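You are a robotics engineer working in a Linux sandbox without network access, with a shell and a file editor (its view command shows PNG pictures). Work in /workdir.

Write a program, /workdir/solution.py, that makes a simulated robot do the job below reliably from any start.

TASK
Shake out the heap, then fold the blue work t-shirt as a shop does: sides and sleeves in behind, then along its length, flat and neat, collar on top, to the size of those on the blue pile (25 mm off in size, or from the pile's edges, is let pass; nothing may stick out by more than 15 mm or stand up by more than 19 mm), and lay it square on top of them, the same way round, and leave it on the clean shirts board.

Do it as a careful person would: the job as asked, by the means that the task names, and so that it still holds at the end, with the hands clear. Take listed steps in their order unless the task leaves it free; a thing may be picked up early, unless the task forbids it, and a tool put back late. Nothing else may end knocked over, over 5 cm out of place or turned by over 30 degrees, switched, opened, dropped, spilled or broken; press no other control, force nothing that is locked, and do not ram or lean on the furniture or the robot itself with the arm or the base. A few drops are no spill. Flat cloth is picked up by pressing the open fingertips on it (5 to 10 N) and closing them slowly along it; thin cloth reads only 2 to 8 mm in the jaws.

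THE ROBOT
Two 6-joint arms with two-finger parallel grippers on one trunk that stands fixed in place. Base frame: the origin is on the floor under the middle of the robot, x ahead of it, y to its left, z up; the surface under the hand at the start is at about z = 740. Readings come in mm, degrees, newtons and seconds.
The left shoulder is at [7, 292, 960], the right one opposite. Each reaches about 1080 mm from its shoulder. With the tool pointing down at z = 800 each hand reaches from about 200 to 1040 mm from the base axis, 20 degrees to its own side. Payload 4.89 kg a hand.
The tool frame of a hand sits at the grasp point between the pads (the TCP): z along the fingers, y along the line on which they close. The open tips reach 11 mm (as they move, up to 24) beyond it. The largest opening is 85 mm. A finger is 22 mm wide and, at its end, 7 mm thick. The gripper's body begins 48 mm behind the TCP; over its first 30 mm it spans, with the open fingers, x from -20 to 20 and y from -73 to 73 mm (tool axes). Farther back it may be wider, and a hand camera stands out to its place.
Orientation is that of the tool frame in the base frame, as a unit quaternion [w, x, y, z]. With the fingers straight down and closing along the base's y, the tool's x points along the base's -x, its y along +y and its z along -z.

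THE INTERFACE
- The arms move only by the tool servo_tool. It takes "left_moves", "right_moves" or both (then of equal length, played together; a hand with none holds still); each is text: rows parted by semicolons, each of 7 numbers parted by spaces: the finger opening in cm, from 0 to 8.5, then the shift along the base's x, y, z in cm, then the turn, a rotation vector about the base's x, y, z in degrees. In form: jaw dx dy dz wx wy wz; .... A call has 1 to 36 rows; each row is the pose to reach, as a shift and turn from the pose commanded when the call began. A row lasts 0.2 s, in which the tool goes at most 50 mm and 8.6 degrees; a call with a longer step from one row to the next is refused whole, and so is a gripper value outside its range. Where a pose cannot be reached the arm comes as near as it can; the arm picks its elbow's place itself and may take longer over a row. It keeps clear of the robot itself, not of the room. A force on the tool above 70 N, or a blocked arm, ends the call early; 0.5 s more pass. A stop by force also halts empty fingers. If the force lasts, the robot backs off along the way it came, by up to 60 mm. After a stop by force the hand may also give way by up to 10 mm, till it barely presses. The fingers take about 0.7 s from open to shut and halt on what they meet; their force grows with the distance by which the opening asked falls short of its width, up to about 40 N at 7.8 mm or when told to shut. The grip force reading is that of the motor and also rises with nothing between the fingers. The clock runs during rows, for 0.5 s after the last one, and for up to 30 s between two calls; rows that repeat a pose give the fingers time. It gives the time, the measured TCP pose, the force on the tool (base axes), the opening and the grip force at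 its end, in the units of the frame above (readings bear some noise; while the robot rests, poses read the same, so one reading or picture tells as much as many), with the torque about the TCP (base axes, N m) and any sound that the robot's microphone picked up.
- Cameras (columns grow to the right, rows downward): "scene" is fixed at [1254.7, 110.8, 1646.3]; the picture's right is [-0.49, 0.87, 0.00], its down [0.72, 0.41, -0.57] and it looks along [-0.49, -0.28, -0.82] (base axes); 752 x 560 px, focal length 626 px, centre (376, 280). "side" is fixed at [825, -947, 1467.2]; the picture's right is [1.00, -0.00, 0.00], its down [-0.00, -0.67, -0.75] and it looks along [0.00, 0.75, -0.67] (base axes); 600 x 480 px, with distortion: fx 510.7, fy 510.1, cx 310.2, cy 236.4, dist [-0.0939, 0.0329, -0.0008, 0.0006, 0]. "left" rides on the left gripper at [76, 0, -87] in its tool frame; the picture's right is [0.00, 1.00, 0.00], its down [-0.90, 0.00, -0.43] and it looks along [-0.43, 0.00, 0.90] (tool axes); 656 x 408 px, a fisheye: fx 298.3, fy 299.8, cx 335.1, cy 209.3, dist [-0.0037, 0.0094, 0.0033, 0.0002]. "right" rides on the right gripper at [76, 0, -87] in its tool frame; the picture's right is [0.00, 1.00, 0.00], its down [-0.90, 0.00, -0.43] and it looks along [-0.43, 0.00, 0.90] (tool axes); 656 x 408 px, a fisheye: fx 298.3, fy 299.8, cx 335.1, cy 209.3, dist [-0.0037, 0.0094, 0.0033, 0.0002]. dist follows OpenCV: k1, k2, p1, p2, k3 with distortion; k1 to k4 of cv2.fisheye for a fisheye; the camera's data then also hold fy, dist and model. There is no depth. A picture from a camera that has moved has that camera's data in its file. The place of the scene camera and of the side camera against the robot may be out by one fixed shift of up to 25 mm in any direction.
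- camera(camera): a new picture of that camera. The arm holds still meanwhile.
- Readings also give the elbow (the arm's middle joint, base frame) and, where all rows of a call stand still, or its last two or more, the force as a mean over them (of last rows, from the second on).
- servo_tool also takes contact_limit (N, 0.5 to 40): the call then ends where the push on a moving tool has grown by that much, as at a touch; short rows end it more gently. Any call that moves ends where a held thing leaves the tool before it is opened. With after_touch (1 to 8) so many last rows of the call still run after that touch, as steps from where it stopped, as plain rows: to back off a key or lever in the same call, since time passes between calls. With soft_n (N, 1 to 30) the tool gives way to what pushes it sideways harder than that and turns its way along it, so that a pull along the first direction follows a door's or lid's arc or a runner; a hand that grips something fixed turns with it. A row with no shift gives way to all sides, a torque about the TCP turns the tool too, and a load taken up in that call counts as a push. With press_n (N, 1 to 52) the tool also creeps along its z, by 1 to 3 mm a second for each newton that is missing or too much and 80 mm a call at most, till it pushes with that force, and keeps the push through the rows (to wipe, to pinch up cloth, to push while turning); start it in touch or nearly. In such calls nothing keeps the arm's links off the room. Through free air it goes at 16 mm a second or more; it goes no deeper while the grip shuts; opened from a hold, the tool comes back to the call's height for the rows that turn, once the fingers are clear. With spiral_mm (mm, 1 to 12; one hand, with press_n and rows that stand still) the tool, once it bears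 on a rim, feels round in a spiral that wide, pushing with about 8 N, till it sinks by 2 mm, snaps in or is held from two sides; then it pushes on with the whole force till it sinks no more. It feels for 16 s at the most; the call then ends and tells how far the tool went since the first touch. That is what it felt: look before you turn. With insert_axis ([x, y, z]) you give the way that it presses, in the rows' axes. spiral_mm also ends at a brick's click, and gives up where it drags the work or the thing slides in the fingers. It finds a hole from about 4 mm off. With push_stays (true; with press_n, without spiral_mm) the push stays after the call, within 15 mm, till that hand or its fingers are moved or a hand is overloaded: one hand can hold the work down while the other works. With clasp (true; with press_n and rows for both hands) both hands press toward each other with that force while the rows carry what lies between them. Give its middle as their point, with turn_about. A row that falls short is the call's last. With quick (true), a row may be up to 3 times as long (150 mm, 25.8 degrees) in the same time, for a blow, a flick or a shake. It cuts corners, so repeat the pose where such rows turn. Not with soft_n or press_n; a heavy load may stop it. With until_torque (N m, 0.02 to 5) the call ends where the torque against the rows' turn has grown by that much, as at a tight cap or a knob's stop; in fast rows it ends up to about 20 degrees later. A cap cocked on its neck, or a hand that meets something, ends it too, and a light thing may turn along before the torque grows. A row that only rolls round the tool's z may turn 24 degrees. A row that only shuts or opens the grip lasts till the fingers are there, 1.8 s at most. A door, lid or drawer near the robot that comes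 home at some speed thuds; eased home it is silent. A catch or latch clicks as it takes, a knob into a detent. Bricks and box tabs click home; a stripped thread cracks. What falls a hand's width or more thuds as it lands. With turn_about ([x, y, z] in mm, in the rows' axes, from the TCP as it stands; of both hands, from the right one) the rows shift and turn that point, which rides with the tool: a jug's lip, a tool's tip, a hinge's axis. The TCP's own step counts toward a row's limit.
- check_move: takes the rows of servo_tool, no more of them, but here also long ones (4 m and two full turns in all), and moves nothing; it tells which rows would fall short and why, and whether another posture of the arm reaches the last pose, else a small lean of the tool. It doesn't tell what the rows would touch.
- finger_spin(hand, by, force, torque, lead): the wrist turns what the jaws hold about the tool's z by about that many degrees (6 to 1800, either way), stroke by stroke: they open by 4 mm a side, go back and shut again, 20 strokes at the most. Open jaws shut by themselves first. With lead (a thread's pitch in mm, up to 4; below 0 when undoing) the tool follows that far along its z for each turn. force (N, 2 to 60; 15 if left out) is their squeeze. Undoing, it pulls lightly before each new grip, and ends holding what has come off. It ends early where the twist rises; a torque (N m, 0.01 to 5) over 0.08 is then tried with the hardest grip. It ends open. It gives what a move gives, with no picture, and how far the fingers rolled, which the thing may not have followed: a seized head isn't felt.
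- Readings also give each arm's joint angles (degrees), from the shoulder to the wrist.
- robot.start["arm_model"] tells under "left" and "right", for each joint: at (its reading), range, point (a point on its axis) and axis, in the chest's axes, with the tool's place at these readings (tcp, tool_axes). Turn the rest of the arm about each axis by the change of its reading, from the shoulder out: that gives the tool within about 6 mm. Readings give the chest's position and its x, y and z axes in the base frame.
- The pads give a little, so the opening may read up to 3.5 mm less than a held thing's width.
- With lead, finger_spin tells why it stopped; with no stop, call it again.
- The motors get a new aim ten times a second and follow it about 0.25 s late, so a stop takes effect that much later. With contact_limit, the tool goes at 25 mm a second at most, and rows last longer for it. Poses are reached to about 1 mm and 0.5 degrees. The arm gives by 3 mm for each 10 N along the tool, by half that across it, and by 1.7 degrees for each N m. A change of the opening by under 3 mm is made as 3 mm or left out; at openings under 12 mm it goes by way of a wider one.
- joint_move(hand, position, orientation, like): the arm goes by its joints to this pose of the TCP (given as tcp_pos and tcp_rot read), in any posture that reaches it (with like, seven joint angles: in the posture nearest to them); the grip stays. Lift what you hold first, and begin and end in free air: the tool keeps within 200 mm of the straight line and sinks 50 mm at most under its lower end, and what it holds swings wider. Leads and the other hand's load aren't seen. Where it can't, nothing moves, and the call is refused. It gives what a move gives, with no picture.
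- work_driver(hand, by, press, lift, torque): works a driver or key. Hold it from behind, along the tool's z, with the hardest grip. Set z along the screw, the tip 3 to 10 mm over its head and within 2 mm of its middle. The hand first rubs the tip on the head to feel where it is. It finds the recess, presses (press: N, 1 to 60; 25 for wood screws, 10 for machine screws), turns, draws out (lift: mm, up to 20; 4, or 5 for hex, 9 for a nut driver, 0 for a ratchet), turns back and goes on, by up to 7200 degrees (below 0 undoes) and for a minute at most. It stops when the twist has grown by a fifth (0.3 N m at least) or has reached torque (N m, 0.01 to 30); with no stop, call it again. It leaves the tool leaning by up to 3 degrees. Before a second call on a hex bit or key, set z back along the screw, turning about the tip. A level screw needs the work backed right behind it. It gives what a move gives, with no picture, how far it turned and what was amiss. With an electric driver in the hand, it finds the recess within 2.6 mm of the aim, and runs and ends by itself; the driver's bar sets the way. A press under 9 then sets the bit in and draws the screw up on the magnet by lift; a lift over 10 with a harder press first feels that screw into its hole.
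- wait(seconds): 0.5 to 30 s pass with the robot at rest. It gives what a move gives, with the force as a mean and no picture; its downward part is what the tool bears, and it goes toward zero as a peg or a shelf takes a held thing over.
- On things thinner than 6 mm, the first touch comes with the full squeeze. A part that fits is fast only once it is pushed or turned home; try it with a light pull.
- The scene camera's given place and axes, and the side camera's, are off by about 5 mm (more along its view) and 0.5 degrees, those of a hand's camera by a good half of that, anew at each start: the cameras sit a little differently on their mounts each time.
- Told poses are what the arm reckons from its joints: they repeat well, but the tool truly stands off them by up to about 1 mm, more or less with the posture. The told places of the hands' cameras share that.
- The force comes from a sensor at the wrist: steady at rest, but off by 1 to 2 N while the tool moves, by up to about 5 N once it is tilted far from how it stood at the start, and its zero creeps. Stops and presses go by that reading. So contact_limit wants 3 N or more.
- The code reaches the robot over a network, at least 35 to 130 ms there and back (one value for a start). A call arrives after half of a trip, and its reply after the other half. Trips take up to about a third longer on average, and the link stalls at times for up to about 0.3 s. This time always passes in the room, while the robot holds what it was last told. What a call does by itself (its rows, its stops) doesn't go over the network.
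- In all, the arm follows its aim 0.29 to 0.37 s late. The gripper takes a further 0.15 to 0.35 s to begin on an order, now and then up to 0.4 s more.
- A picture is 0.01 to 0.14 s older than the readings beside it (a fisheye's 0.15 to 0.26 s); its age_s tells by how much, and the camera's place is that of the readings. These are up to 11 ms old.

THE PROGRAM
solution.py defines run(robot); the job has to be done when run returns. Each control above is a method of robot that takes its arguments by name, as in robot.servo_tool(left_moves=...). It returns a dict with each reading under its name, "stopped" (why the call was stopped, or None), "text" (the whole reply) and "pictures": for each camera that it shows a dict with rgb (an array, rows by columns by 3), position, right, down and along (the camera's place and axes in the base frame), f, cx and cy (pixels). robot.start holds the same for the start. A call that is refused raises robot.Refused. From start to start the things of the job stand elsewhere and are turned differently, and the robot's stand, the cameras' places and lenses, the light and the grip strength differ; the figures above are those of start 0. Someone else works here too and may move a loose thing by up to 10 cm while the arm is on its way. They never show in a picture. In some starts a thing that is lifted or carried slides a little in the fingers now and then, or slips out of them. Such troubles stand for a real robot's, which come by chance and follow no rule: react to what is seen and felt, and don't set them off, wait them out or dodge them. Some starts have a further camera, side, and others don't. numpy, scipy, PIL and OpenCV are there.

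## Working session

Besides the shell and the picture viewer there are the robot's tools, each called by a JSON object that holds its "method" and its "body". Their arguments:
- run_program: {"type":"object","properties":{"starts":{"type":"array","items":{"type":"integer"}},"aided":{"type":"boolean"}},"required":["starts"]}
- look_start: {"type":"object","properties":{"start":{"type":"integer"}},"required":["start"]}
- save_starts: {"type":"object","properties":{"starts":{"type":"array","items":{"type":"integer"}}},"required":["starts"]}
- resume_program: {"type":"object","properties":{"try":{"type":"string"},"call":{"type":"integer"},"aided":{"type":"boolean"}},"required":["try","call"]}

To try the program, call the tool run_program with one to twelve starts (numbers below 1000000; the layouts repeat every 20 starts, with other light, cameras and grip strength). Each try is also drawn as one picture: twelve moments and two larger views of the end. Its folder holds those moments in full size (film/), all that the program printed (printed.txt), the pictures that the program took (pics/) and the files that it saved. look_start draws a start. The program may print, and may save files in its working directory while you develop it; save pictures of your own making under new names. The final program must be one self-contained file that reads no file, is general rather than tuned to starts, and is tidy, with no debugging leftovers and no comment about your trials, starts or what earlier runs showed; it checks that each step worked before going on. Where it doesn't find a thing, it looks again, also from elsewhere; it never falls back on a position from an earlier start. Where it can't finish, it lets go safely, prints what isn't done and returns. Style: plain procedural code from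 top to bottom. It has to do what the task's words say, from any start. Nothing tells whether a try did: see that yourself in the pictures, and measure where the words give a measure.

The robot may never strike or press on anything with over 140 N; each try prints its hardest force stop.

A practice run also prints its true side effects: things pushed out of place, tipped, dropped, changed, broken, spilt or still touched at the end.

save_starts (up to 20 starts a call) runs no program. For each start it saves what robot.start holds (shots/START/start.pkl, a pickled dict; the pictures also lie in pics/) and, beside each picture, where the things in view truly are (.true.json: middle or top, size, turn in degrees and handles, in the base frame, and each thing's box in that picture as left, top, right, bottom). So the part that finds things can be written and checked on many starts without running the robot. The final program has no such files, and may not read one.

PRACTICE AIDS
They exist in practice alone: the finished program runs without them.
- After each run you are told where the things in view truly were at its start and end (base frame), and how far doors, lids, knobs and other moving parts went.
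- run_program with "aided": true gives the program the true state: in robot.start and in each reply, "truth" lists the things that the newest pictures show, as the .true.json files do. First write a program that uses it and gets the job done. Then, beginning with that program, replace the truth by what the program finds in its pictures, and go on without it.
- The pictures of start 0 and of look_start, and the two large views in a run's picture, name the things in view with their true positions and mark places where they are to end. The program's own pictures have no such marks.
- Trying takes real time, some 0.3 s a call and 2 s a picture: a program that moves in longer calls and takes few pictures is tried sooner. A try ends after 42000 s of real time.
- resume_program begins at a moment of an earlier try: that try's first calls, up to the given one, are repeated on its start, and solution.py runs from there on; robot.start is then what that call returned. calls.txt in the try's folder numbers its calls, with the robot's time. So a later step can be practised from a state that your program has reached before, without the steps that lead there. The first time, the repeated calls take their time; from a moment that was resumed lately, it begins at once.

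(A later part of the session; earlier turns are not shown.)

```bash
cd /workdir; sed -n 1,520p dev/prog.py
```

```text
"""Shake out a heaped t-shirt, fold it as a shop does and lay it on the folded pile.

Lengths are in mm and angles in degrees, all in the base frame.
"""
from types import SimpleNamespace

import cv2
import numpy as np
from scipy import ndimage
from scipy.optimize import least_squares
from scipy.spatial.transform import Rotation

HANDS = ("left", "right")
SIDE = {"left": 1, "right": -1}
OTHER = {"left": "right", "right": "left"}
X, Y, Z = np.eye(3)
TABLE = 740.0

# The arms: first joint, reach of upper arm and forearm, fingertips beyond the TCP.
BASE = {hand: np.array([60.0, 420.0 * SIDE[hand], 960.0]) for hand in HANDS}
REACH = 805.0
TIP = 24.0
DOWN = np.diag([-1.0, 1.0, -1.0])

# The cut of the shirt, as (across from its middle, down from the collar).
OUTLINE = np.array([(0, 13), (25, 11.5), (45, 8), (60, 4), (75, -5), (90, 8), (110, 18), (210, 62)])
NECK, HALF_HEM, SHIRT_LENGTH = 150.0, 237.0, 688.0
COLLAR_TIPS = 14.0     # too thin to show in a folded shirt's outline
BOARD = np.array([300.0, 390.0])

# With its sides folded in, the shirt is to lie in a lane with this heading from hem to collar,
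# the fold across it at this y: both hands then reach all the way from there to the pile.
LANE_YAW, FOLD_Y = 83.0, 350.0
TAPER = 30.0           # the hem is folded narrower, so that it stays hidden under the chest

# Pictures are redrawn as maps of the table with this grid.
CELL = 2.5
CORNER = np.array([480.0, -760.0])
GRID = (CORNER + CELL * np.moveaxis(np.mgrid[:308, :608], 0, -1)).astype(np.float32)

PINCH = 36.0      # opening from which flat cloth is pinched; half of it ends up in the jaws

S = SimpleNamespace()   # the robot, its last reply and what has been measured so far


class Setback(Exception):
    """A step did not work out."""


# ---------------------------------------------------------------- geometry

def vec(*values):
    return np.array(values, float)


def unit(v):
    return v / max(np.linalg.norm(v), 1e-9)


def heading(angle):
    return vec(np.cos(np.radians(angle)), np.sin(np.radians(angle)))


def azimuth(v):
    return np.degrees(np.arctan2(v[1], v[0]))


def wrap(angle):
    return (angle + 180) % 360 - 180


def left_of(v):
    return vec(-v[1], v[0])


def turn(x, y, z):
    return cv2.Rodrigues(np.radians(vec(x, y, z)))[0]


# ---------------------------------------------------------------- arms

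def spot(x, y, height, az=0.0, lean=(0, 0), jaw=0.0):
    """A waypoint: the fingertips' place and height over the table, the heading across the
    jaws, the tool's lean towards x and y, and the opening."""
    return vec(x, y, height, az, lean[0], lean[1], jaw)


def changed(base, shift=(0, 0, 0), jaw=None):
    return np.r_[base[:3] + shift, base[3:6], base[6] if jaw is None else jaw]


def stretch(hand, tcp, axes):
    """How far upper arm and forearm have to reach for this tool pose."""
    z = axes[:, 2]
    wrist = tcp - 242 * z - BASE[hand]
    offset = np.degrees(np.arcsin(134 / max(np.hypot(wrist[0], wrist[1]), 135)))
    out = heading(azimuth(wrist) + SIDE[hand] * offset)
    wrist = wrist - 100 * unit(vec(-z[2] * out[0], -z[2] * out[1], z[:2] @ out))
    return np.hypot(wrist[:2] @ out, wrist[2])


def leaning_pose(way, lean):
    axes = turn(lean[1], -lean[0], 0) @ turn(0, 0, way[3]) @ DOWN
    return way[:3] + TABLE * Z - TIP * axes[:, 2], axes


def needed_lean(hand, way, towards, most):
    """The least further lean in this direction with which the hand reaches the waypoint."""
    def reaches(angle):
        return stretch(hand, *leaning_pose(way, way[4:6] + angle * towards)) < REACH
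    if reaches(0):
        return 0.0
    low, high = 0.0, most
    if not reaches(high):
        raise Setback(f"a place is out of the {hand} hand's reach")
    while high - low > 0.3:
        middle = (low + high) / 2
        low, high = (low, middle) if reaches(middle) else (middle, high)
    return high


def tool_pose(hand, way):
    outward = unit(way[:2] - BASE[hand][:2])
    most = np.interp(way[2], (0, 300, 900), (50, 80, 115)) - way[4:6] @ outward
    return leaning_pose(way, way[4:6] + needed_lean(hand, way, outward, max(most, 0)) * outward)


def measured(hand):
    w, x, y, z = S.last[hand + "_tcp_rot"]
    return vec(*S.last[hand + "_tcp_pos"]), Rotation.from_quat([x, y, z, w]).as_matrix()


def here(hand):
    """The waypoint at which the hand stands."""
    tcp, axes = measured(hand)
    tips = tcp + TIP * axes[:, 2] - TABLE * Z
    lean = np.degrees(np.arccos(np.clip(-axes[2, 2], -1, 1))) * unit(axes[:2, 2])
    az = azimuth(-(turn(-lean[1], lean[0], 0) @ axes)[:, 0])
    outward = azimuth(tips - BASE[hand])
    return spot(*tips, outward + wrap(az - outward), lean, S.jaw[hand])


def send(rows, **options):
    """Play rows of (opening, shift, turn) for one hand or both."""
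    moves = {hand + "_moves": "; ".join(
        " ".join(f"{value:.3f}" for value in (row[0] / 10, *row[1:4] / 10, *row[4:]))
        for row in np.array(rows[hand], float)) for hand in rows}
    try:
        S.last = S.robot.servo_tool(**moves, **options)
    except S.robot.Refused as refusal:
        note("REFUSED", refusal)  # DBG
        S.last = {**S.robot.wait(seconds=0.5), "stopped": "refused"}
    for hand in rows:
        S.jaw[hand] = rows[hand][-1][0]
    log(options)  # DBG
    stop = S.last["stopped"] or ""
    if "limit" in stop or "blocked" in stop:
        raise Setback("a hand met something hard")


def sample(paths, step):
    """Tool poses along the hands' paths, a row apart, and the leg that each belongs to."""
    spin = 8.3 if step <= 48 else min(24.0, step / 4)
    poses = {hand: [(*measured(hand), S.jaw[hand])] for hand in paths}
    start = {hand: here(hand) for hand in paths}
    legs = [0]
    for leg in range(max(map(len, paths.values()))):
        goal = {hand: path[min(leg, len(path) - 1)] for hand, path in paths.items()}
        span = max(max(np.linalg.norm((goal[hand] - start[hand])[:3]) / step,
                       np.linalg.norm((goal[hand] - start[hand])[3:6]) / spin) for hand in paths)
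        count = max(1, int(np.ceil(span)))
        for share in np.arange(1, count + 1) / count:
            aim = {hand: tool_pose(hand, start[hand] + share * (goal[hand] - start[hand]))
                   for hand in paths}
            jump = {hand: (aim[hand][0] - poses[hand][-1][0], np.degrees(
                cv2.Rodrigues(aim[hand][1] @ poses[hand][-1][1].T)[0].ravel())) for hand in paths}
            parts = max(1, *(int(np.ceil(max(np.linalg.norm(shift) / (49 if step <= 48 else 140),
                                             np.linalg.norm(angle) / (8.5 if step <= 48 else 25))))
                             for shift, angle in jump.values()))
            for hand, (shift, angle) in jump.items():
                tcp, axes, _ = poses[hand][-1]
                poses[hand] += [(tcp + shift * k / parts, turn(*angle * k / parts) @ axes,
                                 goal[hand][6]) for k in range(1, parts + 1)]
            legs += [leg] * parts
        start = goal
    return poses, legs


def move(step=45.0, rest=0, **paths):
    """Take the hands through their waypoints together, at `step` mm a row at most."""
    for _ in range(5):
        poses, legs = sample(paths, step)
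        whole = len(legs) <= 37
        rows = {}
        for hand, ((tcp0, axes0, _), *ahead) in poses.items():
            ahead = (ahead + ahead[-1:] * rest)[:36]
            turns = Rotation.from_matrix([axes @ axes0.T for _, axes, _ in ahead])
            rows[hand] = [(jaw, *tcp - tcp0, *angle) for (tcp, _, jaw), angle
                          in zip(ahead, turns.as_rotvec(degrees=True))]
        send(rows, **({"quick": True} if step > 48 else {}))
        off = sum(np.linalg.norm(vec(*(pose[0] for pose in poses[hand])) - measured(hand)[0], axis=1)
                  for hand in paths)
        if whole and off[-1] < 25 and not S.last["stopped"]:
            return
        leg = legs[min(int(off[:37].argmin()) + 1, len(legs) - 1)]
        paths = {hand: path[min(leg, len(path) - 1):] for hand, path in paths.items()}
    raise Setback("an arm did not get to its place")


def work_jaws(hands, openings, **options):
    """Step the fingers through these openings; the hair of a shift keeps each row short."""
    send({hand: [(opening, *(0.3 * (k % 2 - 0.5) * 2 * measured(hand)[1][:, 0]), 0, 0, 0)
                 for k, opening in enumerate(openings)] for hand in hands}, **options)


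def holds(hand):
    return S.jaw[hand] == 0 and S.last[hand + "_width"] > 0.8


def check_hold(*hands):
    for hand in hands:
        if not holds(hand):
            raise Setback(f"the {hand} hand lost the cloth")


def shake(hands, depth):
    send({hand: [(0, 0, 0, -depth * low, 0, 0, 0) for low in (1, 0, 1, 0, 0, 0)] for hand in hands},
         quick=True)
    check_hold(*hands)


def let_go(*hands, opening=40.0, back=45.0):
    """Open the fingers and draw them straight out of the cloth."""
    send({hand: [(opening, 0, 0, 0, 0, 0, 0)] + [(opening, *-back * share * measured(hand)[1][:, 2], 0, 0, 0)
                                                  for share in (0.25, 0.6, 1)] for hand in hands})


def pinch_spot(hand, opening, place, az, tilt=0.0):
    """Both fingertips just over the cloth; the tool may only tilt across the jaws."""
    across = heading(az) * np.sign(heading(az) @ (place - BASE[hand][:2]))
    way = spot(*place, 4 - 0.0011 * opening ** 2, az, tilt * across, opening)
    tilt += needed_lean(hand, changed(way, 20 * Z), across, 36 - tilt)
    return spot(*place, way[2] + 11 * abs(np.sin(np.radians(tilt))), az, tilt * across, opening)


def pinch(opening=PINCH, force=7, **grips):
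    """Pinch flat cloth off the table; each grip is a place and the heading of the ridge."""
    down = {hand: pinch_spot(hand, opening, *grip) for hand, grip in grips.items()}
    move(70, **{hand: [changed(way, up * Z) for up in (80, 30, 8, 0)] for hand, way in down.items()})
    for _ in range(2):
        work_jaws(down, [opening] + list(np.linspace(opening, 0, 7)), press_n=force)
        send({hand: [(0, 0, 0, 0.7 * k, 0, 0, 0) for k in range(1, 6)] for hand in down})
        down = {hand: way for hand, way in down.items() if not holds(hand)}
        if not down:
            return
        move(**{hand: [changed(way, 15 * Z, jaw=0), changed(way, 16 * Z), changed(way, 17 * Z),
                       changed(way, 18 * Z), way] for hand, way in down.items()})
    raise Setback("the fingers did not catch the cloth")


# ---------------------------------------------------------------- seeing

def redraw(picture, points):
    """The colours that a hand camera's picture has at these points of the room."""
    frame = np.array([picture["right"], picture["down"], picture["along"]], np.float32)
    x, y, z = np.moveaxis((np.float32(points) - np.float32(picture["position"])) @ frame.T, -1, 0)
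    radius = np.hypot(x, y) + 1e-6
    angle = np.arctan2(radius, z)
    scale = angle * np.polyval(np.float32([*picture["dist"][::-1], 1]), angle * angle) / radius
    columns, rows = picture["cx"] + picture["f"] * x * scale, picture["cy"] + picture["fy"] * y * scale
    return np.float32(cv2.remap(np.ascontiguousarray(picture["rgb"]), np.float32(columns),
                                np.float32(rows), cv2.INTER_LINEAR))


def relative(rgb):
    """Colours taken relative to the plain table or wall behind things."""
    some = rgb[::4, ::4].reshape(-1, 3)
    some = some[(some.min(axis=1) > 70) & (np.ptp(some, axis=1) < 0.25 * some.max(axis=1))]
    if len(some) < 100:
        raise Setback("a camera's view is blocked")
    return rgb / np.median(some, axis=0)


def colours(picture, height=0.0):
    """A picture as a map of the level plane at this height over the table."""
    return relative(redraw(picture, np.dstack([GRID, np.full(GRID.shape[:2], TABLE + height, np.float32)])))


def photo(hand):
    reply = S.robot.camera(camera=hand)
    log("photo " + hand, reply)  # DBG
    return {**reply["pictures"][hand], "position": vec(*reply["pictures"][hand]["position"])}


def blueness(tone):
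    return (tone[..., 2] - tone[..., 0]) / (tone[..., 2] + tone[..., 0] + 0.1)


def cloth_in(tone):
    """Where the blue cloth is; the arms' light blue caps are brighter than it."""
    blue = blueness(tone) > 0.135
    caps = cv2.morphologyEx(np.uint8((blueness(tone) > 0.2) & (tone[..., 1] > 1.05)),
                            cv2.MORPH_OPEN, np.ones((5, 5), np.uint8))
    return blue & (cv2.dilate(caps, np.ones((15, 15), np.uint8)) == 0) & (tone[..., 2] > 0.2)


def patches(mask, least=4000.0):
    """The mask's connected patches with their holes filled, largest first."""
    mask = cv2.morphologyEx(np.uint8(mask), cv2.MORPH_OPEN, np.ones((3, 3), np.uint8))
    rims = cv2.findContours(mask, cv2.RETR_EXTERNAL, cv2.CHAIN_APPROX_NONE)[0]
    rims = sorted((rim for rim in rims if cv2.contourArea(rim) * CELL ** 2 > least),
                  key=cv2.contourArea, reverse=True)
    return [cv2.drawContours(np.zeros_like(mask), [rim], 0, 1, -1) > 0 for rim in rims]


def rim_of(patch):
    rim = max(cv2.findContours(np.uint8(patch), cv2.RETR_EXTERNAL, cv2.CHAIN_APPROX_NONE)[0], key=len)
    return CORNER + CELL * rim[:, 0, ::-1]


def depth_map(patch):
    """How far inside the patch each cell lies; below zero outside."""
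    inside, outside = (cv2.distanceTransform(np.uint8(part), cv2.DIST_L2, 5) for part in (patch, ~patch))
    return CELL * np.where(patch, inside - 0.5, 0.5 - outside)


def read(values, points):
    cells = np.moveaxis((np.asarray(points) - CORNER) / CELL, -1, 0)
    return ndimage.map_coordinates(values, cells, order=1, mode="nearest")


def over_table(y):
    """A waypoint from which a hand's camera overlooks the table at y."""
    return spot(S.edge + 20, y, 440, 0, (20, 0), 85)


def see_shirt(overhang=-3.0, **views):
    """Go to the hands' lookouts and return the shirt's patch and the colour map."""
    move(75, rest=2, **{hand: [over_table(y)] for hand, y in views.items()})
    for _ in range(2):
        maps = [colours(photo(hand)) for hand in views]
        nearer = np.abs(GRID[..., 1:] - vec(*views.values())).argmin(axis=-1)
        tone = np.where(nearer[..., None] == 0, maps[0], maps[-1])
        on_table = (GRID[..., 0] > S.edge + 3) | (GRID[..., 0] > S.edge - overhang) & (tone[..., 2] > 0.55)
        found = patches(cloth_in(tone) & on_table & (GRID[..., 1] > S.clear))
        if found:
            show(tone, found[0])  # DBG
            return found[0], tone
        move(75, rest=2, **{hand: [changed(over_table(y), 60 * Z)] for hand, y in views.items()})
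    raise Setback("the shirt is not in sight")


def end_of(patch, towards, inset=22.0):
    """A place just inside the patch's end in this direction."""
    points = GRID[patch].astype(float)
    end = points[(points @ towards).argmax()]
    inward = unit(points[np.linalg.norm(points - end, axis=1) < 70].mean(axis=0) - end)
    place = end + inset * inward
    place[0] = max(place[0], S.edge + 28)
    mark(place)  # DBG
    return place


def lowest_in(picture, axis):
    """The lowest end of the cloth that hangs round the upright line through `axis`: where the
    camera's ray to it crosses the upright plane through that line."""
    eye = picture["position"]
    side = np.r_[left_of(unit(axis - eye[:2])), 0]
    rise, across = CELL * np.mgrid[-20:100, -70:71]
    points = np.r_[axis, eye[2]] + rise[..., None] * Z + across[..., None] * side
    tone = cv2.GaussianBlur(relative(redraw(picture, points)), (0, 0), 0.8)
    cloth = (tone[..., 2] > 1.14 * tone[..., 0] + 0.008) & (tone[..., 1] < 0.55)
    found = [patch for patch in patches(cloth, 1200) if rise[patch].max() > 40]
    glance(tone, found)  # DBG
    if not found:
        return None
    cloth = np.any(found, axis=0)
    band = cloth & (rise <= rise[cloth].min() + 22)
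    parts = ndimage.label(band)[0]
    end = points[parts == parts[band][0]]
    return vec(*end[:, :2].mean(axis=0), end[:, 2].min())


def find_collar(patch, tolerance=2.6):
    """Fit neck and shoulders to the patch's rim: the collar's middle and the way down the shirt."""
    across = np.linspace(-130, 130, 41)
    down = np.interp(np.abs(across), *OUTLINE.T)
    depth = depth_map(patch)

    def misfit(middle, axis):
        side = axis[..., ::-1] * (-1, 1)
        return read(depth, middle[..., None, :] + across[:, None] * side[..., None, :]
                    + down[:, None] * axis[..., None, :])

    rim = rim_of(patch)
    run = np.r_[0, np.cumsum(np.linalg.norm(np.diff(np.vstack([rim, rim]), axis=0), axis=1))]
    other = rim[np.searchsorted(run, run[:len(rim)] + 1.09 * NECK) % len(rim)]
    middles, chords = (rim + other) / 2, other - rim
    axes = chords[:, ::-1] * (-1, 1) / (np.linalg.norm(chords, axis=1, keepdims=True) + 1e-6)
    axes[read(depth, middles + 50 * axes) < read(depth, middles - 50 * axes)] *= -1
    middles += 4 * axes
    best = np.minimum(np.abs(misfit(middles, axes)), 15).mean(axis=1).argmin()
    fit = least_squares(lambda p: misfit(p[:2], heading(p[2])), [*middles[best], azimuth(axes[best])],
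                        loss="soft_l1", diff_step=1e-3, max_nfev=15)
    error = np.minimum(np.abs(fit.fun), 15).mean()
    note("collar", fit.x.round(), "error", round(error, 2))  # DBG
    mark(*(fit.x[:2] + across[:, None] * left_of(heading(fit.x[2])) + down[:, None] * heading(fit.x[2])), size=0)  # DBG
    return (fit.x[:2], heading(fit.x[2])) if error < tolerance else None


def near_side(axis):
    """The direction across the shirt that points to the robot."""
    return left_of(axis) * np.sign(axis[1])


def shoulder_grip(patch, collar, across):
    """The place just inside the near shoulder's edge, this far from the shirt's middle."""
    middle, axis = collar
    down = np.interp(across, *OUTLINE.T) + np.arange(-45.0, 46)
    line = middle + across * near_side(axis) + down[:, None] * axis
    inside = read(np.float32(patch), line) > 0.5
    if inside[0] or not inside[-1]:
        raise Setback("the shoulder does not lie flat")
    place = line[inside.argmax()] + 18 * axis
    mark(place)  # DBG
    return place


def find_hem_corner(patch, collar):
    """The near corner of the hem, with the directions along the hem and up the side."""
    middle, axis = collar
    rim = rim_of(patch)
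    corner = rim[(rim @ (axis + near_side(axis))).argmax()]
    ahead = (rim - corner) @ (axis - near_side(axis))
    gap = np.linalg.norm(rim - corner, axis=1)
    lines = []
    for part in (ahead > 0, ahead < 0):
        points = rim[part & (gap > 30) & (gap < 150)]
        if len(points) < 15:
            raise Setback("the hem has no clear corner")
        dx, dy, x, y = cv2.fitLine(np.float32(points), cv2.DIST_HUBER, 0, 0.01, 0.01).ravel()
        lines.append((vec(x, y), vec(dx, dy) * np.sign(vec(dx, dy) @ (vec(x, y) - corner))))
    (on_hem, hem), (on_side, side) = lines
    if abs(hem @ side) > 0.5:
        raise Setback("the hem has no clear corner")
    meet = on_hem + hem * np.linalg.solve(np.c_[hem, -side], on_side - on_hem)[0]
    flaw = max(np.linalg.norm(meet - corner) - 10, 0) + abs(
        np.linalg.norm(meet - middle) - np.hypot(HALF_HEM, SHIRT_LENGTH)) / 2
    note("hem corner", corner.round(), meet.round(), "hem", round(azimuth(hem)), "side", round(azimuth(side)), "from collar", round(np.linalg.norm(meet - middle)), "flaw", round(flaw))  # DBG
    mark(meet, meet + 100 * hem, meet + 100 * side)  # DBG
    return SimpleNamespace(seen=corner, place=meet, hem=hem, side=side, flaw=flaw)


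def shows_print(patch, tone):
    """Whether the white print on the shirt's front is in view."""
    inner = depth_map(patch) > 15
    return np.count_nonzero(inner & (blueness(tone) < 0.1) & (tone[..., 0] > 0.9)) * CELL ** 2 > 400


def pile_and_rest(tone, start):
    """The blue patch that has the wooden board round it, and the other patches."""
    wood = (blueness(tone) < -0.12) & (tone[..., 0] > 0.8) & (GRID[..., 0] > start)
    beside_wood = cv2.dilate(np.uint8(wood), np.ones((9, 9), np.uint8)) > 0
    found = patches(cloth_in(tone) & (GRID[..., 0] > start))
    touch = [np.count_nonzero(patch & beside_wood) for patch in found]
    if not found or max(touch) < 30:
        return None, found
    return found.pop(int(np.argmax(touch))), found


def box_of(patch, yaw):
    """Middle, heading (the one nearest to `yaw`), length and width of a patch's rectangle."""
    middle, size, angle = cv2.minAreaRect(np.float32(rim_of(patch)))
    quarters = round(wrap(yaw - angle) / 90)
    length, width = size[::-1] if quarters % 2 else size
    return SimpleNamespace(middle=vec(*middle), yaw=wrap(angle + 90 * quarters),
                           length=length + CELL / 2, width=width + CELL / 2)


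def pile_from_above(picture, height):
    """The rectangle of the pile's top at this height, headed towards its collar."""
    tone = colours(picture, height)
    lit = tone[..., 2] > 0.55
    found = [patch for patch in patches(cloth_in(tone) & lit, 60000)
             if np.linalg.norm(GRID[patch].mean(axis=0) - S.pile.middle) < 170]
    if not found:
        raise Setback("the pile is not in sight")
    show(tone, found[0])  # DBG
    box = box_of(found[0], S.pile.yaw)
    box.length += COLLAR_TIPS
    box.middle += COLLAR_TIPS / 4 * heading(box.yaw)
    note("pile", height, box.middle.round(1), round(box.yaw, 1), round(box.length), round(box.width))  # DBG
    return box


def over_pile(back=60.0, **left):
    x, y = S.pile.middle
    move(75, rest=2, right=[spot(min(x + 40 - back, 900), y + 10, 400, 90, jaw=85)], **left)
    return photo("right")


def find_edge(tone):
    """The x at which the table begins."""
    bare = (tone.min(axis=-1) > 0.6)[:, np.abs(GRID[0, :, 1]) < 450].mean(axis=1) > 0.4
    return float(GRID[bare.argmax(), 0, 0])


def survey():
    """Look the table over: its near edge, and where the pile is."""
    for up in (0, 80):
        move(75, rest=2, left=[spot(560, 480, 440 + up, 0, (20, 0), 85)],
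             right=[spot(560, -150, 460 + up, 0, (18, 0), 85)])
        tone = colours(photo("right"))
        S.edge = find_edge(tone)
        pile, rest = pile_and_rest(tone, S.edge + 3)
        if pile is not None:
            show(tone, pile)  # DBG
            return pile
    raise Setback("the pile is not in sight")
```

```bash
cd /workdir; sed -n 520,940p dev/prog.py
```

```text
def measure_pile(patch):
    """Measure the pile from two places above it, which also gives its height."""
    S.pile = box_of(patch, 0)
    S.pile.middle = S.pile.middle - (20, 0)
    pictures = [over_pile(back) for back in (190, 50)]
    S.rim = 40.0
    for _ in range(2):
        a, b = (pile_from_above(picture, S.rim).middle for picture in pictures)
        baseline = (pictures[1]["position"] - pictures[0]["position"])[:2]
        distance = pictures[0]["position"][2] - TABLE - S.rim
        slip = (a - b) @ baseline / (baseline @ baseline)
        S.rim += distance * slip / (1 + slip)
    S.pile, S.top = pile_from_above(pictures[1], S.rim), S.rim + 12
    S.size = S.pile.length, S.pile.width
    S.clear = S.pile.middle[1] + np.abs(heading(S.pile.yaw)) @ BOARD / 2 + 14
    S.hem_y = max(-90.0, S.clear + 30)
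    note("edge", S.edge, "top", S.top, "clear", S.clear)  # DBG


# ---------------------------------------------------------------- shaking out

def grab_heap():
    """Take a handful from the middle of the heap with the right hand, deeper at each try."""
    for heights in ((75, 45), (30,)):
        patch, _ = see_shirt(left=520, right=60)
        depth = cv2.GaussianBlur(depth_map(patch), (0, 0), 8)
        inner = GRID[depth > 0.6 * depth.max()]
        middle = inner[np.linalg.norm(inner - GRID[patch].mean(axis=0), axis=1).argmin()]
        x, y = middle + 0.07 * (measured("right")[0][:2] - (110, 0) - middle)
        az = azimuth(vec(x, y) - BASE["right"][:2]) + VAR.get("az", 0)
        x, y = vec(x, y) + VAR.get("off", (0, 0))  # DBG
        mark(vec(x, y))  # DBG
        for height in heights:
            move(70, right=[spot(x, y, up, az, jaw=40) for up in (180, height + 15, height)])
            work_jaws(["right"], [0] * 5)
            if holds("right"):
                return
    pinch(50, right=(vec(x, y), azimuth(vec(x, y) - BASE["right"][:2])))


def hanging(hand, height):
    """A waypoint from which the shirt hangs over the table where the other hand gets at it."""
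    return spot(S.edge + 60, 100 * SIDE[hand], height, -45 * SIDE[hand])


def facing(hand, place, angle, back, up):
    """A waypoint with the open hand level and pointing at this place, from the hand's own side."""
    az = -SIDE[hand] * angle
    return spot(*place[:2] - back * heading(az), place[2] - TABLE + up, az, 90 * heading(az), 85)


def side_view(hand, place):
    """A waypoint from which the hand's camera sees this place from well to the side."""
    return changed(facing(hand, place, 48, 0, 50), (45, 200 * SIDE[hand], 0))


def sight(hand, axis):
    """The place of the hand's camera and the hanging shirt's lowest end as seen from there."""
    picture = photo(hand)
    return picture["position"], lowest_in(picture, axis)


def take_lowest(hand, drop):
    """Shake the shirt from the other hand, and take the end that then hangs lowest, expected
    `drop` below it. Returns the distance between the hands."""
    holder = OTHER[hand]
    top = hanging(holder, min(drop + 260, 930))
    end = vec(*top[:2], TABLE + top[2] - drop)
    move(65, **{holder: [top], hand: [changed(side_view(hand, end), (0, 70 * SIDE[hand], 0))]})
    shake([holder], 120)
    for _ in range(6):
        lift = np.clip(TABLE + 190 - end[2], 0, 940 - top[2])
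        top, end = changed(top, lift * Z), vec(*top[:2], max(end[2] + lift, TABLE + 150))
        move(60, rest=2, **{holder: [top], hand: [side_view(hand, end)]})
        check_hold(holder)
        first_eye, first = sight(hand, end[:2])
        if first is None or abs(first[2] - end[2] - 25) > 65:
            end[2] = end[2] + 120 if first is None else first[2] - 15
            continue
        move(65, rest=2, **{hand: [facing(hand, first, 35, 170, 55)]})
        eye, second = sight(hand, first[:2])
        if second is None:
            continue
        share = np.linalg.solve(np.c_[second - eye, first_eye - first][:2], (first_eye - eye)[:2])[0]
        end = eye + np.clip(share, 0.6, 1.5) * (second - eye)
        note("end", end.round(), "share", round(share, 2))  # DBG
        move(40, **{hand: [facing(hand, end, 35, back, VAR.get("bite", 22)) for back in (90, -20)]})
        peek(hand)  # DBG
        work_jaws([hand], [0] * 5)
        if holds(hand):
            return np.linalg.norm(here(hand)[:3] - here(holder)[:3])
        move(**{hand: [changed(here(hand), jaw=85), facing(hand, end, 35, 170, 24)]})
    raise Setback("the shirt's lowest end could not be taken")


def hand_over(hand, length):
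    """This hand raises its end of the shirt while the other lowers its own and lets go."""
    giver = OTHER[hand]
    ways = [changed(hanging(hand, 430), (0, -80 * SIDE[hand], 0)), hanging(hand, 640)]
    move(65, **{hand: ways, giver: [spot(S.edge + 60, way[1] + 0.63 * length * SIDE[giver], way[2] + up * length,
                                         -60 * SIDE[giver]) for way, up in zip(ways, (0.55, -0.35))]})
    check_hold(hand)
    let_go(giver, opening=85, back=70)


def take_diagonal(holder, drop):
    """Pass the shirt from hand to hand by its lowest end until it is held by opposite corners."""
    for _ in range(4):
        length = take_lowest(OTHER[holder], drop)
        note("length", round(length))  # DBG
        if length > 570 and drop > 700:
            return length
        holder, drop = OTHER[holder], 740
        hand_over(holder, length)
    raise Setback("the shirt did not come loose")


def lay_diagonal(length):
    """Spread the shirt between two opposite corners and lay it down; the left hand lets go."""
    span = min(length - 25, 700)

    def both(*points):
        return {hand: [spot(S.edge + x, S.hem_y + span * (hand == "left"), height, -90 * SIDE[hand])
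                       for x, height in points] for hand in HANDS}

    ways = both((40, 540))
    for hand in HANDS:
        way = (here(hand) + ways[hand][0]) / 2
        ways[hand].insert(0, np.r_[way[0], way[1] + 50 * SIDE[hand], way[2:6], 0])
    move(65, **ways)
    shake(HANDS, 90)
    peek("scene")  # DBG
    move(45, **both((20, 470), (400, 85), (405, 45)))
    check_hold("right")
    let_go("left")


def lay_from_side(span):
    """Hang the shirt from one side, collar to the left, draw it up over the table's edge and
    lay it down."""
    def both(*points):
        return {hand: [spot(S.edge + x + lead * (hand == "right"), S.hem_y + span * (hand == "left"),
                            height, -90 * SIDE[hand]) for x, lead, height in points] for hand in HANDS}

    ways = both((0, 0, 590))
    move(60, **{hand: [changed(here(hand), 60 * Z),
                       np.r_[(here(hand)[:2] + ways[hand][0][:2]) / 2, 330, ways[hand][0][3:]]] + ways[hand]
                for hand in HANDS})
    shake(HANDS, 80)
    peek("scene")  # DBG
    move(45, **both((-35, 0, 560), (-35, 0, 400), (220, 10, 220), (420, 40, 100), (425, 42, 30)))
    check_hold(*HANDS)
    let_go(*HANDS)


def shake_out():
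    """From the heap to a shirt held by a hem corner (right) and that side's shoulder (left)."""
    grab_heap()
    move(70, right=[changed(here("right"), 220 * Z)])
    holder, drop = "right", 470
    for _ in range(4):
        lay_diagonal(take_diagonal(holder, drop))
        patch, _ = see_shirt(left=S.hem_y + 470)
        collar = find_collar(patch)
        if collar is not None and collar[1][1] < 0:
            pinch(left=(shoulder_grip(patch, collar, 190), azimuth(collar[1])))
            return
        place = end_of(patch, vec(-1, 0))
        pinch(50, left=(place, azimuth(place - BASE["left"][:2])))
        let_go("right", opening=85)
        move(70, right=[over_table(-380)], left=[changed(here("left"), (0, 0, 300))])
        holder, drop = "left", 740
    raise Setback("the collar did not come to light")


def spread_face_up():
    """Lay the shirt out front upward; returns the grips on its near fold line."""
    span = 585.0
    for _ in range(4):
        lay_from_side(span)
        patch, tone = see_shirt(left=S.hem_y + 540, right=S.hem_y + 110)
        collar = find_collar(patch, 3.2)
        if collar is None or collar[1][1] > -0.7:
            raise Setback("the shirt did not lie down flat")
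        corner = find_hem_corner(patch, collar)
        if shows_print(patch, tone) and corner.flaw < 35:
            half = S.size[1] / 2
            return (shoulder_grip(patch, collar, half), azimuth(collar[1])), (
                corner.place + (HALF_HEM - half + VAR.get("taper", TAPER) / 2) * corner.hem + 18 * corner.side,
                azimuth(left_of(corner.hem)))
        hem = corner.seen + 20 * (corner.hem + corner.side)
        hem[0] = max(hem[0], S.edge + 22)
        span = 604.0 if corner.flaw < 35 else 585.0
        pinch(left=(shoulder_grip(patch, collar, 190), azimuth(collar[1])), right=(hem, 90))
    raise Setback("the shirt did not come to lie front upward")


# ---------------------------------------------------------------- the board

def pile_pose():
    return vec(*S.pile.middle, S.pile.yaw)


def beside_board(hand, pose, ends, back, height, lean):
    """A waypoint with the shut fingers beside a long side of the board, or one of its `ends`,
    `back` short of the middle; `pose` is the pile's place and heading."""
    yaw = pose[2] - 90 * ends
    ahead, out = heading(yaw), SIDE[hand] * left_of(heading(yaw))
    place = pose[:2] + 8 * heading(pose[2]) - back * ahead + (BOARD[ends] / 2 + 27) * out
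    return spot(*place, height + 0.08 * lean, yaw - 90 * SIDE[hand], lean * (0.5 * ahead - 0.87 * out) - 8 * out)


def plan_shift(goal, ends):
    """As much of the board's way as one clasp allows: its end, where to clasp, and the leans."""
    now = pile_pose()
    for most in (23, 30):
        for share in (1, 0.85, 0.7, 0.55, 0.4, 0.25):
            poses = np.linspace(now, now + share * (goal - now), 5)
            room = [(beside_board(hand, pose, ends, 0, 0, 0)[0] - S.edge - 28) / heading(pose[2] - 90 * ends)[0]
                    for pose in poses for hand in HANDS]
            back = min(BOARD[1 - ends] / 2 - 45, *room)
            try:
                lean = {hand: max(needed_lean(hand, changed(beside_board(hand, pose, ends, back, 40, 0), -16 * SIDE[hand] * Y),
                                              heading(pose[2] - 90 * ends - 60 * SIDE[hand]), most)
                                  for pose in poses) for hand in HANDS}
            except Setback:
                continue
            if back > -100:
                return poses[-1], back, lean
    raise Setback("the board is out of reach")


def shift_board(goal, ends):
    """Clasp the board between both hands and slide it towards this pose, pile and all."""
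    goal, back, lean = plan_shift(goal, ends)
    now = pile_pose()
    note("shift", now.round(), goal.round(), ends, round(back), lean)  # DBG

    def beside(hand, height):
        return beside_board(hand, now, ends, back, height, lean[hand])

    move(70, **{hand: [beside(hand, height) for height in (170, S.top + 12)] for hand in HANDS})
    send({hand: [(0, *(beside(hand, 2.7) - here(hand))[:3] * share, 0, 0, 0) for share in (0.5, 1)]
          for hand in HANDS}, contact_limit=8)
    clear = max(here(hand)[2] for hand in HANDS) < 8.5
    if clear:
        send({hand: [(0,) * 7] * 10 for hand in HANDS}, press_n=13, clasp=True)
        way = np.r_[(goal - now)[:2], 0, 0, 0, (goal - now)[2]]
        count = int(np.clip(np.hypot(np.linalg.norm(way[:2]) / 16, way[5] / 3.5), 8, 30))
        shares = (1 - np.cos(np.linspace(0, np.pi, count + 1)[1:])) / 2
        pivot = np.r_[now[:2] - measured("right")[0][:2], 0]
        send({hand: [(0, *share * way) for share in shares] for hand in HANDS}, turn_about=pivot.tolist())
        S.pile.middle, S.pile.yaw = goal[:2], goal[2]
    out = np.r_[left_of(heading(S.pile.yaw - 90 * ends)), 0]
    move(**{hand: [changed(here(hand), gap * SIDE[hand] * out + up * Z) for gap, up in ((8, 1), (10, 25), (22, 170))]
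            for hand in HANDS})
    return clear


def nudge_board(distance):
    """Push the board from its fold end alone, so that no finger is in the way at the other."""
    ahead = np.r_[heading(S.pile.yaw), 0]
    way = beside_board("right", pile_pose(), 1, 0, 2.7, 0)
    move(70, right=[changed(way, up * Z) for up in (170, S.top + 12)])
    move(20, right=[way, changed(way, 16 * ahead), changed(way, (16 + distance) * ahead)])
    move(right=[changed(way, (distance + 4) * ahead + up * Z) for up in (1, 25, 170)])
    look_at_pile()


def look_at_pile():
    S.pile = pile_from_above(over_pile(left=[over_table(400)]), S.rim)


def bring_board(goal, looking):
    """Slide the board until the pile stands at this pose. It is clasped by its sides while it
    points away from the robot, and by its ends while it lies across."""
    change = vec(S.edge + VAR.get("wx", 208), VAR.get("wy", -236), 60)
    across = goal[2] > change[2]
    for _ in range(8):
        miss = pile_pose() - goal
        if np.linalg.norm(miss[:2]) < 13 and abs(miss[2]) < 3:
            return
        ends = S.pile.yaw > change[2] + (-5 if across else 1.5)
        if not shift_board(goal if ends == across else change, int(ends)) or looking:
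            look_at_pile()
    raise Setback("the board did not slide into place")


# ---------------------------------------------------------------- folding

def fold_sides(shoulder, hem):
    """Hang the shirt from one fold line, lay the far side down and fold back over it."""
    span = np.clip(np.linalg.norm(hem[0] - shoulder[0]) + 3, 620, 632)
    note("g span", round(np.linalg.norm(hem[0] - shoulder[0]) + 3))  # DBG
    pinch(left=shoulder, right=hem)
    up, out = heading(LANE_YAW), heading(LANE_YAW - 90)
    collar = vec(S.edge + 168, FOLD_Y) + S.size[0] * up
    hang, lay = {}, {}
    for hand, down, width in (("left", 52, S.size[1]), ("right", 52 + span, S.size[1] - VAR.get("taper", TAPER))):
        edge = collar - down * up - width / 2 * out
        ways = [spot(*edge + far * out, height, LANE_YAW - 90 - 90 * SIDE[hand], lean * out) for far, height, lean in (
            (2 * width - 430, 300, 0), (2 * width - 500, 530, 0), (2 * width - 500, 504, 0),
            (width + 33, width - 17, 0), (width - 60, width - 60, 0), (32, 36, 35), (14, 16, 45))]
        ways[0][1] = (ways[0][1] + here(hand)[1]) / 2
        hang[hand], lay[hand] = [changed(here(hand), 50 * Z)] + ways[:2], ways[2:]
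    move(48, rest=5, **hang)
    check_hold(*HANDS)
    peek("scene", "side")  # DBG
    move(35, **lay)
    check_hold(*HANDS)
    let_go(*HANDS, opening=24)


def measure_strip():
    """Check the shirt with its sides folded in. Returns the grips for the fold across it and
    the pose that the pile needs to have at its hem."""
    patch, _ = see_shirt(60, left=FOLD_Y + 230, right=FOLD_Y - 160)
    collar = find_collar(patch, 4.5)
    if collar is None:
        raise Setback("the collar does not lie flat")
    middle, axis = collar
    length, width = S.size
    points = GRID[patch] - middle
    levels = np.arange(55, SHIRT_LENGTH - 40, 15)
    for _ in range(3):
        side = near_side(axis)
        down, across = points @ axis, points @ side
        slices = [across[np.abs(down - level) < 4] for level in levels]
        if not all(map(len, slices)):
            raise Setback("the shirt has come out short")
        near, far = vec(*map(np.max, slices)) + CELL / 2, vec(*map(np.min, slices)) - CELL / 2
        drift, offset = np.polyfit(levels, (near + far) / 2, 1)
        axis = unit(axis + drift * side)
    note("strip near", near.round().astype(int).tolist(), "far", far.round().astype(int).tolist(), "length", round(down.max()), "axis", round(azimuth(axis), 1))  # DBG
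    if np.abs(near - far - width + VAR.get("taper", TAPER) * levels / SHIRT_LENGTH).max() > VAR.get('wide', 30):
        raise Setback("the sides are not folded in evenly")
    fold, inset = middle + length * axis, VAR.get("inset", 15)
    grips = {"left": fold + (np.interp(length, levels, far) + inset) * side,
             "right": fold + (np.interp(length, levels, near) - inset - 12) * side}
    grips["right"][0] = max(grips["right"][0], S.edge + 26)
    place = middle + offset * side + (down.max() + 46 + length / 2) * axis
    mark(*grips.values(), place)  # DBG
    centre = middle + offset * side + length * axis
    return SimpleNamespace(grips=grips, centre=centre, axis=axis, pile=vec(min(place[0], S.edge + 115), place[1], azimuth(-axis)))


def fold_onto_pile(strip):
    """Pinch the shirt's edges at the fold and draw it along: the hem end rolls under the chest,
    and both slide onto the pile."""
    az = azimuth(-strip.axis) - 90
    pinch(VAR.get('open', PINCH), VAR.get('force', 7), left=(strip.grips["left"], az, -8), right=(strip.grips["right"], az + 19, 20))
    peek("left", "right")  # DBG
    end = S.pile.middle - (S.size[0] / 2 - VAR.get("short", 12)) * heading(S.pile.yaw)
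    way = np.linalg.norm(end - strip.centre)
    high = VAR.get("h", 110)
    paths = {hand: [] for hand in HANDS}
    for gone, height, toe, dodge in ((10, 40, 1, 3), (90, high, 1, 22), (300, high, 0.7, 15),
                                     (460, max(S.top + 70, high * VAR.get("h3", 0)), 0.3, 15),
                                     (way - 50, S.top + 50, 0, 14), (way, S.top + 26, 0, 14)):
        share = gone / way
        angle = share * (S.pile.yaw - 90 - az + VAR.get("steer", -3))
        for hand, twist, lean in (("left", 0, -8 * toe * heading(az)),
                                  ("right", 19, 10 * toe * heading(az) - dodge * strip.axis)):
            arm = turn(0, 0, angle)[:2, :2] @ (strip.grips[hand] - strip.centre)
            paths[hand].append(spot(*strip.centre + share * (end - strip.centre) + arm, height, az + twist + angle, lean))
    if VAR.get('stages'):  # DBG
        for a, b in ((0, 3), (3, 4), (4, 6)):  # DBG
            move(35, **{hand: path[a:b] for hand, path in paths.items()}); peek("scene", "side")  # DBG
    else:  # DBG
        move(35, **paths)
    check_hold(*HANDS)
    peek("scene", "side")  # DBG
    let_go(*HANDS, opening=30)
    move(**{hand: [changed(here(hand), 70 * Z)] for hand in HANDS})


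# ---------------------------------------------------------------- the job

def put_down():
    """Lower what the hands still hold onto the middle of the table, and let go."""
    holding = [hand for hand in HANDS if holds(hand)]
    move(**{hand: [changed(here(hand), 40 * Z)] for hand in HANDS})
    for hand in [hand for hand in HANDS if hand not in holding] + holding[1:]:
        let_go(hand, opening=85, back=70)
        move(60, **{hand: [changed(here(hand), (0, 150 * SIDE[hand], 60)), over_table(480 * SIDE[hand])]})
    for hand in holding[:1]:
        high = max(here(hand)[2], 480)
        move(60, **{hand: [spot(S.edge + x, 170, height, -45 * SIDE[hand])
                           for x, height in ((130, high), (260, 330), (250, 120))]})
        let_go(hand, opening=85, back=70)


def run(robot):
    S.robot, S.last = robot, robot.start
    S.jaw = {hand: 85.0 for hand in HANDS}
    begin(robot)  # DBG
    measure_pile(survey())
    for _ in range(4):
        try:
            shake_out()
            fold_sides(*spread_face_up())
            strip = measure_strip()
            break
        except Setback as setback:
            note("SETBACK", setback)  # DBG
            put_down()
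    VAR['real'] = 4.2 * 3600  # DBG
    study(strip.centre - 190 * strip.axis, "left")  # DBG
    look_at_pile()
    home = pile_pose()
    bring_board(strip.pile, True)
    nudge_board(24)
    fold_onto_pile(strip)
    study(S.pile.middle, "right")  # DBG
    extra()  # DBG
    bring_board(home, False)
    look_at_pile()  # DBG
```

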